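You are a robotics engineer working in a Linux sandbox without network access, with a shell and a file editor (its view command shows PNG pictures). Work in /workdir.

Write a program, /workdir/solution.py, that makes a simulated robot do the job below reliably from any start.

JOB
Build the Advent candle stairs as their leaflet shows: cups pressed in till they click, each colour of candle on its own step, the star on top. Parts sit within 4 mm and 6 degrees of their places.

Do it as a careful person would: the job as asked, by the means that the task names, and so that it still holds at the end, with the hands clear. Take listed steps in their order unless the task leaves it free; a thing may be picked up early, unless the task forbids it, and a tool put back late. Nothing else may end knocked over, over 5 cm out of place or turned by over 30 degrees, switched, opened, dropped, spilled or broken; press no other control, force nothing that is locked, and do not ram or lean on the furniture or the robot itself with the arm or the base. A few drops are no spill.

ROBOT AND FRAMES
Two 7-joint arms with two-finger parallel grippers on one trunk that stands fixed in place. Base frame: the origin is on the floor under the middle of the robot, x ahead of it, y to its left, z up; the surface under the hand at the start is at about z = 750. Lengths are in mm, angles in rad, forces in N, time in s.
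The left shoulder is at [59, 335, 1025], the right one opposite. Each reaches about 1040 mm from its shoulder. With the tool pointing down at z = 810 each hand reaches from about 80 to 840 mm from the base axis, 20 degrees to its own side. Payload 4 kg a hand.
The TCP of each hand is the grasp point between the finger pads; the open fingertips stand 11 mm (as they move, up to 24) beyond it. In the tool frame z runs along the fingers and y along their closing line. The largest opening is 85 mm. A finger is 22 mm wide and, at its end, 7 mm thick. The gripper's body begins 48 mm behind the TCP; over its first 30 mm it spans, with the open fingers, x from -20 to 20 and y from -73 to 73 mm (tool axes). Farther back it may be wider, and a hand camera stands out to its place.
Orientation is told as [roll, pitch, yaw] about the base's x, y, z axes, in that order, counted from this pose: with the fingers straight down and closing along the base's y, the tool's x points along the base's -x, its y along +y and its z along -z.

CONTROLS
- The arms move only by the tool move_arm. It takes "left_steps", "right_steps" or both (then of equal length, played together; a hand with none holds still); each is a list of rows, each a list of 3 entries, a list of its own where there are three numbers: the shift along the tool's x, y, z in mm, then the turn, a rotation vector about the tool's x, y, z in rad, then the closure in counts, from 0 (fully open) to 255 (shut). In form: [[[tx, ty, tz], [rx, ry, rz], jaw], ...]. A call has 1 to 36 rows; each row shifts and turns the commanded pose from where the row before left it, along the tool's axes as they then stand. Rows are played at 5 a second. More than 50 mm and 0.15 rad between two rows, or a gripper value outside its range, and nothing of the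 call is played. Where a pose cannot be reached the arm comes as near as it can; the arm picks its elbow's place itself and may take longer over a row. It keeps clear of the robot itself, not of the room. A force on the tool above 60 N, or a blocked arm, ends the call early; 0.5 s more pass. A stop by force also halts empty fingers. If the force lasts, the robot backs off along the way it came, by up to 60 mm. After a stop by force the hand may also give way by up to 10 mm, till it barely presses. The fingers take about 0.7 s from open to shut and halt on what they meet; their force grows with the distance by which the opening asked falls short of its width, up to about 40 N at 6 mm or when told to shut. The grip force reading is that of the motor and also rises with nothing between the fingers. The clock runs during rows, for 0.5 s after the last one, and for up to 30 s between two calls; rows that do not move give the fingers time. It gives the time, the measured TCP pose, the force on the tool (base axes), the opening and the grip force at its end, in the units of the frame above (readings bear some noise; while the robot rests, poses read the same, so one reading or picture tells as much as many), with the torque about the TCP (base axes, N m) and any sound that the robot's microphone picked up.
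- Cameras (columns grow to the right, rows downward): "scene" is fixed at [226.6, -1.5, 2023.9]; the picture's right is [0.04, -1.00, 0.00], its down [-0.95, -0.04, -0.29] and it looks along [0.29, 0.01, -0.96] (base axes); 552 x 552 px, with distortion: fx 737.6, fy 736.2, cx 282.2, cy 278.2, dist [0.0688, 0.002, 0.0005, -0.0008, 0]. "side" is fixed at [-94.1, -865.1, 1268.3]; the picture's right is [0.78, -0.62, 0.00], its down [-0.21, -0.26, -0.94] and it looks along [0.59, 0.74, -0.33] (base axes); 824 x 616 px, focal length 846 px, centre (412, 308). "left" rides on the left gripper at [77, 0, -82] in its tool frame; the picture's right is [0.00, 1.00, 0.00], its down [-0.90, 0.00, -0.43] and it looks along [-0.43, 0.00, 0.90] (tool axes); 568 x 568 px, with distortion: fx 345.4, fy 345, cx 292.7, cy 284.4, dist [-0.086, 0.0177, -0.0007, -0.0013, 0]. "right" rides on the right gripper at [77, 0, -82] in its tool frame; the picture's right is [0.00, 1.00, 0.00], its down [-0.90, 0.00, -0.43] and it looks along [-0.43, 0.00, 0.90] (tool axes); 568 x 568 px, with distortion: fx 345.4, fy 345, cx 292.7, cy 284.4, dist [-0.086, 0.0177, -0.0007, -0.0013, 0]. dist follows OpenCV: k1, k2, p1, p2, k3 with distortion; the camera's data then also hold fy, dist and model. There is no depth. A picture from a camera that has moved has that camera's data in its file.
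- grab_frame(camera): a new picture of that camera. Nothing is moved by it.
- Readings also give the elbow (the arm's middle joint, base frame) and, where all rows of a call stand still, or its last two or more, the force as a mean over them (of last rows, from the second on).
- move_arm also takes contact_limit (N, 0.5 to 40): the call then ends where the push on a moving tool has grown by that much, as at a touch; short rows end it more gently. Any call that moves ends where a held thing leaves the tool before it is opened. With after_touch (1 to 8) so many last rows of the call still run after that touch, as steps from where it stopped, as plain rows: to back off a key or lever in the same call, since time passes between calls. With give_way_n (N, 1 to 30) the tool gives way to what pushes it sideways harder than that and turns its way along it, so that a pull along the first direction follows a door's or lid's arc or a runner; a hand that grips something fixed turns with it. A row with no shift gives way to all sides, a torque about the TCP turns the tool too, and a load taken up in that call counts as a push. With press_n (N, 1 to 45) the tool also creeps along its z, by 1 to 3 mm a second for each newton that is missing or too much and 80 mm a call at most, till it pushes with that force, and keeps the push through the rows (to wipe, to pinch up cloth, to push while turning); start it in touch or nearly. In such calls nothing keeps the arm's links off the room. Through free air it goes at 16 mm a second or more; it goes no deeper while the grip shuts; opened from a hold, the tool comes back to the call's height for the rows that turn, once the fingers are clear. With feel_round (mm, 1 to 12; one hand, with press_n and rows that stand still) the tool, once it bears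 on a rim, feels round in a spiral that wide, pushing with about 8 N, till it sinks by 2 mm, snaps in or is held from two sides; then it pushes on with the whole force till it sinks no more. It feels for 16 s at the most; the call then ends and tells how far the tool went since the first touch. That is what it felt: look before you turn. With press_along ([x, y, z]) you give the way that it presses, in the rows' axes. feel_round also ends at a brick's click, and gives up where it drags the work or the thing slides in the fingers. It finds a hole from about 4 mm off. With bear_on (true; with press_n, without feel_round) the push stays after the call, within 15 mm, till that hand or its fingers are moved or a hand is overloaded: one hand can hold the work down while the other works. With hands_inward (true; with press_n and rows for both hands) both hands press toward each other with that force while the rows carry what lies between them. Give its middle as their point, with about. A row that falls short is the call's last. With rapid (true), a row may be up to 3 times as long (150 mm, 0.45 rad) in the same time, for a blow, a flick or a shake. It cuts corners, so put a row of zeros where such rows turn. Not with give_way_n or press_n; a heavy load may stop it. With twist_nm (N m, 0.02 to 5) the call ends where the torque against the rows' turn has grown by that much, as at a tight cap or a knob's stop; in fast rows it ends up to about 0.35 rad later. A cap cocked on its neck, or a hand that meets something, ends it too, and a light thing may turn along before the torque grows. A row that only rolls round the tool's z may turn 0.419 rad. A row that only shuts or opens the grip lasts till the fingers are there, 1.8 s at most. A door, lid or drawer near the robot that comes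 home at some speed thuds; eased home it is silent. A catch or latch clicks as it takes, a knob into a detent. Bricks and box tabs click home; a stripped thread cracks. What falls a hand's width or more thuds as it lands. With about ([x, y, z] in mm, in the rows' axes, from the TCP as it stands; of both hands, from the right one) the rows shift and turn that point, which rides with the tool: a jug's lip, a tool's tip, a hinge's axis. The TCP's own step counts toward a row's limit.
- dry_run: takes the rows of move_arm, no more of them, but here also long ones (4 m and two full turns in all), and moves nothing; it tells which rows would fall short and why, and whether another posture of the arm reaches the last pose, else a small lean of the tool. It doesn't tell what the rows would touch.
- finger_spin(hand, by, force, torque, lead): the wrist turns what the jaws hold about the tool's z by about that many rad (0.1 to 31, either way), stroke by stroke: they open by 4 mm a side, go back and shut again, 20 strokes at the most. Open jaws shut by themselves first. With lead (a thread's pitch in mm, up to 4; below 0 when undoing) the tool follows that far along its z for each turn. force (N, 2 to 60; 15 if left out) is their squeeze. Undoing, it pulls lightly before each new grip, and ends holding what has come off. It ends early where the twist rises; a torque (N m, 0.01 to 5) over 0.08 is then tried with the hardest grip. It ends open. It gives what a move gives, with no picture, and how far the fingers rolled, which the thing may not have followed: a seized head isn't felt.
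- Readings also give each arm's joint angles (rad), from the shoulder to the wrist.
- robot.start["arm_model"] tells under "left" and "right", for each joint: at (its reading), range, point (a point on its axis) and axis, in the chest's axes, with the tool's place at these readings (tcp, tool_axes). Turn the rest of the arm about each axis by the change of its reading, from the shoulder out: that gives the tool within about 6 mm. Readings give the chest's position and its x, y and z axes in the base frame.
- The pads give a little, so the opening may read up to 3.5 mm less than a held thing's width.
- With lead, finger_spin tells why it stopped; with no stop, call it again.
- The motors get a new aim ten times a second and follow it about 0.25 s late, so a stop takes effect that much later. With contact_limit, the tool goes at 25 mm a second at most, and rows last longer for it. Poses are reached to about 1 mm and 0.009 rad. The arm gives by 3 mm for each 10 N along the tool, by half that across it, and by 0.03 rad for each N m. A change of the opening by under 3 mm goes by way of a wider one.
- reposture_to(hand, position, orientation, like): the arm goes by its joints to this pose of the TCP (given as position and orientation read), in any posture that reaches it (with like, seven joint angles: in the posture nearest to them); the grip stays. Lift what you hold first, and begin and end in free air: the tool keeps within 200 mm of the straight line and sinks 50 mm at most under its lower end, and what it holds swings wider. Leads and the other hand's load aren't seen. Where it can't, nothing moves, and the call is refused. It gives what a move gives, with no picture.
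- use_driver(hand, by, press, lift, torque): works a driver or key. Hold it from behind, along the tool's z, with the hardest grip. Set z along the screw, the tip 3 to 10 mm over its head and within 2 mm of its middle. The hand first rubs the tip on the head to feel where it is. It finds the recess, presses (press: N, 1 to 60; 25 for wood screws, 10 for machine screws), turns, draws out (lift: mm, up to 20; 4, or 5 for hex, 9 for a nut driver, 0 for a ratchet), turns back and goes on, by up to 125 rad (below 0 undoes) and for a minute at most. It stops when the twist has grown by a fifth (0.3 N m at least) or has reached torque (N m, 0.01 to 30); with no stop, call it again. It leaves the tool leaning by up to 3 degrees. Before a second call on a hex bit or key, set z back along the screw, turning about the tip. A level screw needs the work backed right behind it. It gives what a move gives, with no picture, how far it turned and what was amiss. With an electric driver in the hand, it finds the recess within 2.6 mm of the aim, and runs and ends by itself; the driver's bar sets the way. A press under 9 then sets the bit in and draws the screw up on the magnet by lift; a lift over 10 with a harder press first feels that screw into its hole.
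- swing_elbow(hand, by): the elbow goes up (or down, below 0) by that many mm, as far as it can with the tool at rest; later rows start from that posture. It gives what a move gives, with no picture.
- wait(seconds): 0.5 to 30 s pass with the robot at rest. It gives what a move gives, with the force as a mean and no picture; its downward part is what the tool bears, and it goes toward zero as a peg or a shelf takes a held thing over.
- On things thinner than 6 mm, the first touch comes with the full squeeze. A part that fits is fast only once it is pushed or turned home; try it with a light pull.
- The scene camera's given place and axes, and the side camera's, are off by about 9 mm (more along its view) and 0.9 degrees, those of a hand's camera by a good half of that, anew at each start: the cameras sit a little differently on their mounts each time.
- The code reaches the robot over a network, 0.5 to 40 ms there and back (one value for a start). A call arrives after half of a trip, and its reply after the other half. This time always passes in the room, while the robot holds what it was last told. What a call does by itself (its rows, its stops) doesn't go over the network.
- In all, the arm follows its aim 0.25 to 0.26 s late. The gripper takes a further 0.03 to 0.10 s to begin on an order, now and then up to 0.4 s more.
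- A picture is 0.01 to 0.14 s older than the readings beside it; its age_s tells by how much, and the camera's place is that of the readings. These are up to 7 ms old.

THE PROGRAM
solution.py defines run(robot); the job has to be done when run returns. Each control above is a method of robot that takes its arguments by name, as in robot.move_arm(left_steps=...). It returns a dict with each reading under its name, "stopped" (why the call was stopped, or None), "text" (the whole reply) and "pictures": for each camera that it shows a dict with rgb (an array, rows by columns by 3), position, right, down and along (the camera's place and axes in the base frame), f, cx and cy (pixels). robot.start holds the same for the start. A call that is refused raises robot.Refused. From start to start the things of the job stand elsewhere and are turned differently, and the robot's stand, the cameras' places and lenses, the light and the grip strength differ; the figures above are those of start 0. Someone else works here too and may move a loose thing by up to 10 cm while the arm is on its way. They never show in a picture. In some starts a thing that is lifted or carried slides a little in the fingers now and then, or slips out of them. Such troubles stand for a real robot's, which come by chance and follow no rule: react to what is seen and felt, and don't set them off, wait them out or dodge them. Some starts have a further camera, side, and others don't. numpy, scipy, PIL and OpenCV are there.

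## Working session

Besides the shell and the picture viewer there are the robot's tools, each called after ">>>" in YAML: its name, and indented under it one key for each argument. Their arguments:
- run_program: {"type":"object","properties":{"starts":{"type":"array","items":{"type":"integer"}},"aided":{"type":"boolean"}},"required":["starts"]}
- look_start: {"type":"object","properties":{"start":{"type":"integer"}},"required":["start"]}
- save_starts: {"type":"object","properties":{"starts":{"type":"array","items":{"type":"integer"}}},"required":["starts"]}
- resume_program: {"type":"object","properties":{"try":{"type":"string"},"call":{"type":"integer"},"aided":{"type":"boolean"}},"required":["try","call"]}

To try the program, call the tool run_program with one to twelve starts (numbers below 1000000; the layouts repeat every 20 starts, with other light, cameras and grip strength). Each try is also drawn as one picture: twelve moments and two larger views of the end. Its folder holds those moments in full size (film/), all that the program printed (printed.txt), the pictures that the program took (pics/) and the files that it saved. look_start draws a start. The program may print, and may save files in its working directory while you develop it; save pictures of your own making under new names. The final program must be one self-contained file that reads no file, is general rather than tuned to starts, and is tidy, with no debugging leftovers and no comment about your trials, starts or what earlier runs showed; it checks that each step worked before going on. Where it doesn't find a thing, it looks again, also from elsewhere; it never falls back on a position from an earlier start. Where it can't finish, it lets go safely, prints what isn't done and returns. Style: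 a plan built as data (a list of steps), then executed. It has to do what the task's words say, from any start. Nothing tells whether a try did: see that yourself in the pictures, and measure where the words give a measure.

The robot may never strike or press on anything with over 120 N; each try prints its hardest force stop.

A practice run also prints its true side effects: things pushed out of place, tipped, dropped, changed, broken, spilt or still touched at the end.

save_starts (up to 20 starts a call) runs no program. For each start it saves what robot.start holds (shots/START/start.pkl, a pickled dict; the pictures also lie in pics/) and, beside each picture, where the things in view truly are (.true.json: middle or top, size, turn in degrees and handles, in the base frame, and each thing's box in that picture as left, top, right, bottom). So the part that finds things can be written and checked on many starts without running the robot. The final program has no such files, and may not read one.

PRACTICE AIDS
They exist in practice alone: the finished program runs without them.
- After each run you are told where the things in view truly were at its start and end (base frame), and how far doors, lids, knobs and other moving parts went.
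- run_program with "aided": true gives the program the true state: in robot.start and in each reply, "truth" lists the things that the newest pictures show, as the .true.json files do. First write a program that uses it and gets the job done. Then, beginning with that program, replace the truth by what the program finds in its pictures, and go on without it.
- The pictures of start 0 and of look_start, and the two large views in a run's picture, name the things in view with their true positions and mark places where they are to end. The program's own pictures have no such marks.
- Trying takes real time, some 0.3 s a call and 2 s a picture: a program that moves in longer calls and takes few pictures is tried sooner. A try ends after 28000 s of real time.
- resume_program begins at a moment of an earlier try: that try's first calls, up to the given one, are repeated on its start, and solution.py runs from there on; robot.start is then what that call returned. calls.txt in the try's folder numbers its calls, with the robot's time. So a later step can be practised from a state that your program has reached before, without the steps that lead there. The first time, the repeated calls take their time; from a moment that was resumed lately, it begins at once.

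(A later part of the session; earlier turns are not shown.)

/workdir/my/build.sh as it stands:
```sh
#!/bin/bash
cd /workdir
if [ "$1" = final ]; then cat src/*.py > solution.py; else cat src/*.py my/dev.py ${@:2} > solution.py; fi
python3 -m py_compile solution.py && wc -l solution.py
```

>>> run_program:
  starts: [63,67,69,71,75,76,77,79]
  aided: true

```text
start 63: the program ran to its end; ended at 645 s after 403 calls; force stops 0; side effects: none; picture: runs/016_start63/film.png
truly, at the start (base frame, mm): stepped holder middle [483.0, 88.0, 786.0], turned -84.0 degrees; advent candle middle [367.0, 273.0, 808.0], turned 98.0 degrees; advent candle middle [484.0, -127.0, 808.0], turned 96.0 degrees; advent candle middle [313.0, 265.0, 808.0], turned 98.0 degrees; advent candle middle [421.0, 281.0, 808.0], turned 98.0 degrees; wooden star middle [404.0, -135.0, 808.0], turned -84.0 degrees; candle cup middle [290.0, 135.0, 768.0], turned -20.0 degrees; candle cup middle [466.0, -261.0, 768.0], turned -25.0 degrees; candle cup middle [584.0, -66.0, 768.0], turned 171.0 degrees; candle cup middle [569.0, 73.0, 768.0], turned -15.0 degrees; star block middle [444.0, -131.0, 765.0], turned -84.0 degrees; candle block middle [367.0, 273.0, 765.0], turned -82.0 degrees; cup block middle [360.0, 70.0, 761.0], turned -90.0 degrees; red tape gun middle [459.0, 537.0, 779.0], turned 5.0 degrees; mould seal middle [490.0, -340.0, 770.0], turned 90.0 degrees; seal rest middle [490.0, -340.0, 761.0], turned 90.0 degrees
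truly, at the end (base frame, mm): stepped holder middle [483.0, 87.0, 786.0], turned -84.0 degrees; advent candle middle [471.0, 183.0, 828.0], turned 96.0 degrees; advent candle middle [478.0, 134.0, 840.0], turned 96.0 degrees; advent candle middle [483.0, 88.0, 852.0], turned 142.0 degrees; advent candle middle [488.0, 39.0, 864.0], turned 96.0 degrees; wooden star middle [493.0, -8.0, 850.0], turned 96.0 degrees; candle cup middle [472.0, 183.0, 780.0], turned -27.0 degrees; candle cup middle [488.0, 39.0, 816.0], turned -128.0 degrees; candle cup middle [483.0, 87.0, 804.0], turned 166.0 degrees; candle cup middle [477.0, 135.0, 792.0], turned -84.0 degrees; wick pin middle [529.0, -629.0, 807.0], turned 90.0 degrees; upper mould half middle [370.0, -500.0, 774.0], turned 90.0 degrees; red tape gun middle [459.0, 537.0, 779.0], turned 5.0 degrees; pin block middle [530.0, -630.0, 767.0], turned -90.0 degrees; lower mould half middle [390.0, -380.0, 770.0], turned 90.0 degrees; mould seal middle [490.0, -340.0, 770.0], turned 90.0 degrees
truly, parts that move: brown carton right wall turns from 90 (shut) to 0 (open) degrees: 2 at the start, 2 to 2 on the way, 2 at the end; brown carton back wall turns from 90 (shut) to 0 (open) degrees: 178 at the start, 178 to 178 on the way, 178 at the end; brown carton right bottom flap turns from 90 (shut) to 0 (open) degrees: -0 at the start, -0 to -0 on the way, -0 at the end; brown carton back bottom flap turns from 90 (shut) to 0 (open) degrees: 0 at the start, 0 to 0 on the way, 0 at the end; brown carton back top flap turns from 90 (shut) to 0 (open) degrees: 0 at the start, 0 to 0 on the way, 0 at the end
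cup on step 3: the cup has slipped out of the left hand
cup on step 4: the cup has slipped out of the right hand
The candle stairs are built.

start 67: the program ran to its end; ended at 700 s after 440 calls; force stops 0; side effects: none; picture: runs/016_start67/film.png
truly, at the start (base frame, mm): stepped holder middle [501.0, -58.0, 786.0], turned -79.0 degrees; advent candle middle [395.0, 159.0, 808.0], turned 112.0 degrees; advent candle middle [494.0, -275.0, 808.0], turned 95.0 degrees; advent candle middle [344.0, 138.0, 808.0], turned 112.0 degrees; advent candle middle [446.0, 180.0, 808.0], turned 112.0 degrees; wooden star middle [414.0, -282.0, 808.0], turned -85.0 degrees; candle cup middle [321.0, 298.0, 768.0], turned -105.0 degrees; candle cup middle [556.0, 228.0, 768.0], turned 174.0 degrees; candle cup middle [279.0, -206.0, 768.0], turned -64.0 degrees; candle cup middle [330.0, -311.0, 768.0], turned -52.0 degrees; candle block middle [395.0, 159.0, 765.0], turned -68.0 degrees; star block middle [454.0, -278.0, 765.0], turned -85.0 degrees; candle stairs leaflet middle [725.0, -45.0, 883.0], turned -105.0 degrees; red tape gun middle [408.0, 437.0, 779.0], turned 5.0 degrees; cup block middle [310.0, -30.0, 761.0], turned -90.0 degrees; mould seal middle [440.0, -440.0, 770.0], turned 90.0 degrees
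truly, at the end (base frame, mm): stepped holder middle [501.0, -58.0, 786.0], turned -79.0 degrees; advent candle middle [483.0, 36.0, 828.0], turned 99.0 degrees; advent candle middle [493.0, -10.0, 840.0], turned 101.0 degrees; advent candle middle [502.0, -59.0, 852.0], turned 116.0 degrees; advent candle middle [510.0, -106.0, 864.0], turned 116.0 degrees; wooden star middle [519.0, -152.0, 850.0], turned 101.0 degrees; candle cup middle [492.0, -11.0, 792.0], turned -119.0 degrees; candle cup middle [483.0, 36.0, 780.0], turned -98.0 degrees; candle cup middle [501.0, -58.0, 804.0], turned -141.0 degrees; candle cup middle [510.0, -105.0, 816.0], turned -118.0 degrees; wick pin middle [480.0, -729.0, 807.0], turned 90.0 degrees; upper mould half middle [320.0, -600.0, 774.0], turned 90.0 degrees; lower mould half middle [340.0, -480.0, 770.0], turned 90.0 degrees; red tape gun middle [408.0, 437.0, 779.0], turned 5.0 degrees; brown carton right top flap middle [470.0, 640.0, 754.0], turned to -0.0 degrees (shut 90.0, open 0.0); brown carton back top flap middle [474.0, 670.0, 761.0], turned to 0.0 degrees (shut 90.0, open 0.0)
truly, parts that move: brown carton right top flap turns from 90 (shut) to 0 (open) degrees: -0 at the start, -0 to -0 on the way, -0 at the end; brown carton back top flap turns from 90 (shut) to 0 (open) degrees: 0 at the start, 0 to 0 on the way, 0 at the end
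cup on step 1: the cup has slipped out of the left hand
cup on step 2: the cup has slipped out of the right hand
The candle stairs are built.

start 69: the program ran to its end; ended at 943 s after 547 calls; force stops 0; side effects: none; picture: runs/016_start69/film.png
truly, at the start (base frame, mm): stepped holder middle [470.0, -30.0, 786.0], turned -90.0 degrees; advent candle middle [473.0, 149.0, 808.0], turned 84.0 degrees; advent candle middle [414.0, -275.0, 808.0], turned 85.0 degrees; advent candle middle [418.0, 155.0, 808.0], turned 84.0 degrees; advent candle middle [528.0, 144.0, 808.0], turned 84.0 degrees; wooden star middle [334.0, -268.0, 808.0], turned -95.0 degrees; candle cup middle [330.0, -182.0, 768.0], turned -98.0 degrees; candle cup middle [541.0, -41.0, 768.0], turned 88.0 degrees; candle cup middle [382.0, 39.0, 768.0], turned -25.0 degrees; candle cup middle [272.0, 143.0, 768.0], turned -171.0 degrees; mould seal middle [440.0, -440.0, 770.0], turned 90.0 degrees; seal rest middle [440.0, -440.0, 761.0], turned 90.0 degrees; candle block middle [473.0, 149.0, 765.0], turned -96.0 degrees; star block middle [374.0, -271.0, 765.0], turned -95.0 degrees; lower mould half middle [340.0, -480.0, 770.0], turned 90.0 degrees; ball mould leaflet middle [689.0, -590.0, 883.0], turned -90.0 degrees
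truly, at the end (base frame, mm): stepped holder middle [469.0, -30.0, 786.0], turned -90.0 degrees; advent candle middle [468.0, 66.0, 828.0], turned 75.0 degrees; advent candle middle [469.0, 18.0, 840.0], turned 80.0 degrees; advent candle middle [470.0, -31.0, 852.0], turned 90.0 degrees; advent candle middle [469.0, -78.0, 864.0], turned 75.0 degrees; wooden star middle [470.0, -126.0, 850.0], turned -89.0 degrees; candle cup middle [470.0, -78.0, 816.0], turned -11.0 degrees; candle cup middle [470.0, -30.0, 804.0], turned 4.0 degrees; candle cup middle [469.0, 18.0, 792.0], turned -102.0 degrees; candle cup middle [469.0, 66.0, 780.0], turned -166.0 degrees; wick pin middle [480.0, -729.0, 807.0], turned 90.0 degrees; upper mould half middle [320.0, -600.0, 774.0], turned 90.0 degrees; lower mould half middle [340.0, -480.0, 770.0], turned 90.0 degrees; red tape gun middle [408.0, 437.0, 779.0], turned 5.0 degrees; brown carton right top flap middle [470.0, 640.0, 754.0], turned to -0.0 degrees (shut 90.0, open 0.0); brown carton back top flap middle [474.0, 670.0, 761.0], turned to 0.0 degrees (shut 90.0, open 0.0)
truly, parts that move: brown carton right top flap turns from 90 (shut) to 0 (open) degrees: -0 at the start, -0 to -0 on the way, -0 at the end; brown carton back top flap turns from 90 (shut) to 0 (open) degrees: 0 at the start, 0 to 0 on the way, 0 at the end; brown carton back wall turns from 90 (shut) to 0 (open) degrees: 178 at the start, 178 to 178 on the way, 178 at the end; brown carton right wall turns from 90 (shut) to 0 (open) degrees: 2 at the start, 2 to 2 on the way, 2 at the end; brown carton right bottom flap turns from 90 (shut) to 0 (open) degrees: -0 at the start, -0 to -0 on the way, -0 at the end; brown carton back bottom flap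 turns from 90 (shut) to 0 (open) degrees: 0 at the start, 0 to 0 on the way, 0 at the end
cup on step 2: the cup has slipped out of the left hand
cup on step 4: the cup has slipped out of the right hand
The candle stairs are built.

start 71: the program ran to its end; ended at 966 s after 534 calls; force stops 0; side effects: none; picture: runs/016_start71/film.png
truly, at the start (base frame, mm): stepped holder middle [542.0, -15.0, 786.0], turned 105.0 degrees; advent candle middle [435.0, 221.0, 808.0], turned 77.0 degrees; advent candle middle [467.0, -247.0, 808.0], turned 105.0 degrees; advent candle middle [382.0, 233.0, 808.0], turned 77.0 degrees; advent candle middle [489.0, 208.0, 808.0], turned 77.0 degrees; wooden star middle [390.0, -268.0, 808.0], turned -75.0 degrees; candle cup middle [362.0, 105.0, 766.0], turned -129.0 degrees; candle cup middle [300.0, 11.0, 768.0], turned -67.0 degrees; candle cup middle [433.0, -17.0, 768.0], turned 168.0 degrees; candle cup middle [564.0, -222.0, 768.0], turned -128.0 degrees; star block middle [429.0, -257.0, 765.0], turned -75.0 degrees; cup block middle [360.0, -30.0, 761.0], turned -90.0 degrees; candle block middle [435.0, 221.0, 765.0], turned -103.0 degrees; candle stairs leaflet middle [781.0, -119.0, 883.0], turned -89.0 degrees; mould seal middle [490.0, -440.0, 770.0], turned 90.0 degrees; seal rest middle [490.0, -440.0, 761.0], turned 90.0 degrees
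truly, at the end (base frame, mm): stepped holder middle [541.0, -15.0, 786.0], turned 104.0 degrees; advent candle middle [564.0, -109.0, 828.0], turned 44.0 degrees; advent candle middle [553.0, -62.0, 840.0], turned 104.0 degrees; advent candle middle [540.0, -15.0, 852.0], turned 74.0 degrees; advent candle middle [529.0, 31.0, 864.0], turned 74.0 degrees; wooden star middle [517.0, 78.0, 850.0], turned -76.0 degrees; candle cup middle [529.0, 31.0, 816.0], turned -75.0 degrees; candle cup middle [553.0, -62.0, 792.0], turned -143.0 degrees; candle cup middle [541.0, -15.0, 804.0], turned 132.0 degrees; candle cup middle [564.0, -108.0, 780.0], turned -133.0 degrees; upper mould half middle [370.0, -600.0, 774.0], turned 90.0 degrees; wick pin middle [530.0, -729.0, 807.0], turned 90.0 degrees; lower mould half middle [390.0, -480.0, 770.0], turned 90.0 degrees; brown carton back wall middle [440.0, 670.0, 761.0], turned to 178.0 degrees (shut 90.0, open 0.0); brown carton right wall middle [440.0, 640.0, 754.0], turned to 2.0 degrees (shut 90.0, open 0.0); red tape gun middle [458.0, 437.0, 779.0], turned 5.0 degrees
truly, parts that move: brown carton back wall turns from 90 (shut) to 0 (open) degrees: 178 at the start, 178 to 178 on the way, 178 at the end; brown carton right wall turns from 90 (shut) to 0 (open) degrees: 2 at the start, 2 to 2 on the way, 2 at the end; brown carton right top flap turns from 90 (shut) to 0 (open) degrees: -0 at the start, -0 to -0 on the way, -0 at the end; brown carton back top flap turns from 90 (shut) to 0 (open) degrees: 0 at the start, 0 to 0 on the way, 0 at the end; brown carton back bottom flap turns from 90 (shut) to 0 (open) degrees: 0 at the start, 0 to 0 on the way, 0 at the end; brown carton right bottom flap turns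 from 90 (shut) to 0 (open) degrees: -0 at the start, -0 to -0 on the way, -0 at the end
cup on step 2: the cup has slipped out of the right hand
cup on step 3: the cup has slipped out of the right hand
The candle stairs are built.

start 75: the program ran to its end; ended at 839 s after 558 calls; force stops 0; side effects: none; picture: runs/016_start75/film.png
truly, at the start (base frame, mm): stepped holder middle [493.0, -87.0, 786.0], turned -76.0 degrees; advent candle middle [383.0, 169.0, 808.0], turned 104.0 degrees; advent candle middle [516.0, -326.0, 808.0], turned 111.0 degrees; advent candle middle [329.0, 156.0, 808.0], turned 104.0 degrees; advent candle middle [436.0, 182.0, 808.0], turned 104.0 degrees; wooden star middle [441.0, -355.0, 808.0], turned -69.0 degrees; candle cup middle [384.0, -238.0, 768.0], turned -18.0 degrees; candle cup middle [390.0, 6.0, 768.0], turned 16.0 degrees; candle cup middle [290.0, 77.0, 768.0], turned 58.0 degrees; candle cup middle [321.0, -325.0, 768.0], turned 164.0 degrees; star block middle [479.0, -341.0, 765.0], turned -69.0 degrees; candle stairs leaflet middle [726.0, -82.0, 883.0], turned -82.0 degrees; candle block middle [383.0, 169.0, 765.0], turned -76.0 degrees; mould seal middle [440.0, -490.0, 770.0], turned 90.0 degrees; seal rest middle [440.0, -490.0, 761.0], turned 90.0 degrees; cup block middle [310.0, -80.0, 761.0], turned -90.0 degrees
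truly, at the end (base frame, mm): stepped holder middle [493.0, -87.0, 786.0], turned -76.0 degrees; advent candle middle [470.0, 6.0, 828.0], turned 104.0 degrees; advent candle middle [481.0, -40.0, 840.0], turned 119.0 degrees; advent candle middle [493.0, -88.0, 852.0], turned 104.0 degrees; advent candle middle [505.0, -133.0, 864.0], turned 103.0 degrees; wooden star middle [516.0, -180.0, 850.0], turned 104.0 degrees; candle cup middle [493.0, -87.0, 804.0], turned -18.0 degrees; candle cup middle [482.0, -40.0, 792.0], turned 61.0 degrees; candle cup middle [470.0, 6.0, 780.0], turned -78.0 degrees; candle cup middle [505.0, -134.0, 816.0], turned 76.0 degrees; brown carton back wall middle [390.0, 620.0, 761.0], turned to 178.0 degrees (shut 90.0, open 0.0); lower mould half middle [340.0, -530.0, 770.0], turned 90.0 degrees; upper mould half middle [320.0, -650.0, 774.0], turned 90.0 degrees; brown carton back bottom flap middle [306.0, 620.0, 761.0], turned to 0.0 degrees (shut 90.0, open 0.0); brown carton right wall middle [390.0, 590.0, 754.0], turned to 2.0 degrees (shut 90.0, open 0.0); wick pin middle [480.0, -779.0, 807.0], turned 90.0 degrees
truly, parts that move: brown carton back wall turns from 90 (shut) to 0 (open) degrees: 178 at the start, 178 to 178 on the way, 178 at the end; brown carton back bottom flap turns from 90 (shut) to 0 (open) degrees: 0 at the start, 0 to 0 on the way, 0 at the end; brown carton right wall turns from 90 (shut) to 0 (open) degrees: 2 at the start, 2 to 2 on the way, 2 at the end; brown carton right bottom flap turns from 90 (shut) to 0 (open) degrees: -0 at the start, -0 to -0 on the way, -0 at the end; brown carton back top flap turns from 90 (shut) to 0 (open) degrees: 0 at the start, 0 to 0 on the way, 0 at the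 end; brown carton right top flap turns from 90 (shut) to 0 (open) degrees: -0 at the start, -0 to -0 on the way, -0 at the end
cup on step 1: the cup has slipped out of the left hand
cup on step 4: the cup has slipped out of the right hand
cup on step 4: the fingers did not close on the cup as they should
The candle stairs are built.

start 76: the program ran to its end; ended at 732 s after 444 calls; force stops 0; side effects: none; picture: runs/016_start76/film.png
truly, at the start (base frame, mm): stepped holder middle [550.0, -38.0, 786.0], turned 102.0 degrees; advent candle middle [491.0, 244.0, 808.0], turned 59.0 degrees; advent candle middle [462.0, -278.0, 808.0], turned 88.0 degrees; advent candle middle [444.0, 272.0, 808.0], turned 59.0 degrees; advent candle middle [539.0, 216.0, 808.0], turned 59.0 degrees; wooden star middle [382.0, -276.0, 808.0], turned -92.0 degrees; candle cup middle [295.0, -63.0, 768.0], turned -69.0 degrees; candle cup middle [438.0, -118.0, 768.0], turned -176.0 degrees; candle cup middle [557.0, -277.0, 768.0], turned -89.0 degrees; candle cup middle [435.0, 87.0, 768.0], turned -97.0 degrees; star block middle [422.0, -277.0, 765.0], turned -92.0 degrees; mould seal middle [490.0, -440.0, 770.0], turned 90.0 degrees; candle block middle [491.0, 244.0, 765.0], turned -121.0 degrees; seal rest middle [490.0, -440.0, 761.0], turned 90.0 degrees; cup block middle [360.0, -30.0, 761.0], turned -90.0 degrees; lower mould half middle [390.0, -480.0, 770.0], turned 90.0 degrees
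truly, at the end (base frame, mm): stepped holder middle [550.0, -39.0, 786.0], turned 102.0 degrees; advent candle middle [570.0, -133.0, 828.0], turned 27.0 degrees; advent candle middle [560.0, -86.0, 840.0], turned 87.0 degrees; advent candle middle [550.0, -39.0, 852.0], turned 57.0 degrees; advent candle middle [540.0, 8.0, 864.0], turned 57.0 degrees; wooden star middle [530.0, 55.0, 850.0], turned -78.0 degrees; candle cup middle [550.0, -39.0, 804.0], turned -107.0 degrees; candle cup middle [560.0, -86.0, 792.0], turned 147.0 degrees; candle cup middle [570.0, -133.0, 780.0], turned -93.0 degrees; candle cup middle [540.0, 8.0, 816.0], turned -160.0 degrees; upper mould half middle [370.0, -600.0, 774.0], turned 90.0 degrees; wick pin middle [530.0, -729.0, 807.0], turned 90.0 degrees; brown carton back bottom flap middle [356.0, 670.0, 761.0], turned to 0.0 degrees (shut 90.0, open 0.0); brown carton right bottom flap middle [360.0, 640.0, 754.0], turned to -0.0 degrees (shut 90.0, open 0.0); lower mould half middle [390.0, -480.0, 770.0], turned 90.0 degrees; brown carton back wall middle [440.0, 670.0, 761.0], turned to 178.0 degrees (shut 90.0, open 0.0)
truly, parts that move: brown carton back bottom flap turns from 90 (shut) to 0 (open) degrees: 0 at the start, 0 to 0 on the way, 0 at the end; brown carton right bottom flap turns from 90 (shut) to 0 (open) degrees: -0 at the start, -0 to -0 on the way, -0 at the end; brown carton back wall turns from 90 (shut) to 0 (open) degrees: 178 at the start, 178 to 178 on the way, 178 at the end; brown carton right wall turns from 90 (shut) to 0 (open) degrees: 2 at the start, 2 to 2 on the way, 2 at the end
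cup on step 2: the cup has slipped out of the right hand
cup on step 3: the cup has slipped out of the right hand
cup on step 4: the cup is not where it was seen
The candle stairs are built.

start 77: the program ran to its end; ended at 878 s after 516 calls; force stops 0; side effects: none; picture: runs/016_start77/film.png
truly, at the start (base frame, mm): stepped holder middle [494.0, 31.0, 786.0], turned 108.0 degrees; advent candle middle [471.0, 212.0, 808.0], turned 98.0 degrees; advent candle middle [549.0, -195.0, 808.0], turned 112.0 degrees; advent candle middle [417.0, 205.0, 808.0], turned 98.0 degrees; advent candle middle [525.0, 220.0, 808.0], turned 98.0 degrees; wooden star middle [474.0, -224.0, 808.0], turned -68.0 degrees; candle cup middle [294.0, 233.0, 768.0], turned 164.0 degrees; candle cup middle [383.0, 299.0, 768.0], turned -10.0 degrees; candle cup middle [380.0, 87.0, 768.0], turned 105.0 degrees; candle cup middle [391.0, -171.0, 768.0], turned 91.0 degrees; red tape gun middle [408.0, 487.0, 779.0], turned 5.0 degrees; star block middle [511.0, -210.0, 765.0], turned -68.0 degrees; candle block middle [471.0, 212.0, 765.0], turned -82.0 degrees; cup block middle [310.0, 20.0, 761.0], turned -90.0 degrees; candle stairs leaflet middle [712.0, 14.0, 883.0], turned -89.0 degrees; mould seal middle [440.0, -390.0, 770.0], turned 90.0 degrees
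truly, at the end (base frame, mm): stepped holder middle [494.0, 31.0, 786.0], turned 108.0 degrees; advent candle middle [523.0, -60.0, 828.0], turned 93.0 degrees; advent candle middle [509.0, -14.0, 840.0], turned 123.0 degrees; advent candle middle [494.0, 31.0, 852.0], turned 92.0 degrees; advent candle middle [480.0, 77.0, 864.0], turned 93.0 degrees; wooden star middle [465.0, 123.0, 850.0], turned -72.0 degrees; candle cup middle [494.0, 31.0, 804.0], turned 99.0 degrees; candle cup middle [480.0, 77.0, 816.0], turned 39.0 degrees; candle cup middle [509.0, -15.0, 792.0], turned 33.0 degrees; candle cup middle [523.0, -60.0, 780.0], turned 93.0 degrees; wick pin middle [480.0, -679.0, 807.0], turned 90.0 degrees; upper mould half middle [320.0, -550.0, 774.0], turned 90.0 degrees; red tape gun middle [408.0, 487.0, 779.0], turned 5.0 degrees; brown carton right wall middle [390.0, 690.0, 754.0], turned to 2.0 degrees (shut 90.0, open 0.0); brown carton right bottom flap middle [310.0, 690.0, 754.0], turned to -0.0 degrees (shut 90.0, open 0.0); brown carton back wall middle [390.0, 720.0, 761.0], turned to 178.0 degrees (shut 90.0, open 0.0)
truly, parts that move: brown carton right wall turns from 90 (shut) to 0 (open) degrees: 2 at the start, 2 to 2 on the way, 2 at the end; brown carton back wall turns from 90 (shut) to 0 (open) degrees: 178 at the start, 178 to 178 on the way, 178 at the end; brown carton right bottom flap turns from 90 (shut) to 0 (open) degrees: -0 at the start, -0 to -0 on the way, -0 at the end; brown carton back bottom flap turns from 90 (shut) to 0 (open) degrees: 0 at the start, 0 to 0 on the way, 0 at the end; brown carton back top flap turns from 90 (shut) to 0 (open) degrees: 0 at the start, 0 to 0 on the way, 0 at the end
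cup on step 3: the cup has slipped out of the left hand
cup on step 4: the cup has slipped out of the left hand
The candle stairs are built.

start 79: the program ran to its end; ended at 713 s after 448 calls; force stops 0; side effects: none; picture: runs/016_start79/film.png
truly, at the start (base frame, mm): stepped holder middle [564.0, 15.0, 786.0], turned -99.0 degrees; advent candle middle [456.0, 219.0, 808.0], turned 114.0 degrees; advent candle middle [642.0, -206.0, 808.0], turned 83.0 degrees; advent candle middle [406.0, 197.0, 808.0], turned 114.0 degrees; advent candle middle [507.0, 241.0, 808.0], turned 114.0 degrees; wooden star middle [563.0, -196.0, 808.0], turned -97.0 degrees; candle cup middle [478.0, -94.0, 768.0], turned -179.0 degrees; candle cup middle [465.0, -302.0, 768.0], turned 178.0 degrees; candle cup middle [469.0, 121.0, 768.0], turned -5.0 degrees; candle cup middle [485.0, -244.0, 768.0], turned 95.0 degrees; candle block middle [456.0, 219.0, 765.0], turned -66.0 degrees; cup block middle [410.0, -30.0, 761.0], turned -90.0 degrees; star block middle [602.0, -201.0, 765.0], turned -97.0 degrees; red tape gun middle [508.0, 437.0, 779.0], turned 5.0 degrees; mould seal middle [540.0, -440.0, 770.0], turned 90.0 degrees; seal rest middle [540.0, -440.0, 761.0], turned 90.0 degrees
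truly, at the end (base frame, mm): stepped holder middle [564.0, 15.0, 786.0], turned -99.0 degrees; advent candle middle [579.0, 110.0, 828.0], turned 111.0 degrees; advent candle middle [572.0, 62.0, 840.0], turned 81.0 degrees; advent candle middle [564.0, 14.0, 852.0], turned 111.0 degrees; advent candle middle [557.0, -32.0, 864.0], turned 111.0 degrees; wooden star middle [550.0, -80.0, 850.0], turned -99.0 degrees; candle cup middle [572.0, 62.0, 792.0], turned -128.0 degrees; candle cup middle [557.0, -32.0, 816.0], turned 177.0 degrees; candle cup middle [579.0, 110.0, 780.0], turned -80.0 degrees; candle cup middle [564.0, 15.0, 804.0], turned 35.0 degrees; upper mould half middle [420.0, -600.0, 774.0], turned 90.0 degrees; lower mould half middle [440.0, -480.0, 770.0], turned 90.0 degrees; wick pin middle [580.0, -729.0, 807.0], turned 90.0 degrees; red tape gun middle [508.0, 437.0, 779.0], turned 5.0 degrees; mould seal middle [540.0, -440.0, 770.0], turned 90.0 degrees; brown carton right top flap middle [570.0, 640.0, 754.0], turned to -0.0 degrees (shut 90.0, open 0.0)
truly, parts that move: brown carton back wall turns from 90 (shut) to 0 (open) degrees: 178 at the start, 178 to 178 on the way, 178 at the end; brown carton right wall turns from 90 (shut) to 0 (open) degrees: 2 at the start, 2 to 2 on the way, 2 at the end; brown carton right top flap turns from 90 (shut) to 0 (open) degrees: -0 at the start, -0 to -0 on the way, -0 at the end; brown carton back top flap turns from 90 (shut) to 0 (open) degrees: 0 at the start, 0 to 0 on the way, 0 at the end; brown carton back bottom flap turns from 90 (shut) to 0 (open) degrees: 0 at the start, 0 to 0 on the way, 0 at the end; brown carton right bottom flap turns from 90 (shut) to 0 (open) degrees: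 -0 at the start, -0 to -0 on the way, -0 at the end
cup on step 1: the cup has slipped out of the left hand
cup on step 3: the cup has slipped out of the right hand
star on step 5: the star has slipped out of the right hand
The candle stairs are built.
```

```bash
cd /workdir; my/build.sh final; grep -nE "truth|open\(|pickle|_log|DROP" solution.py; cp solution.py my/final_v2.py
```

```text
1906 solution.py
```

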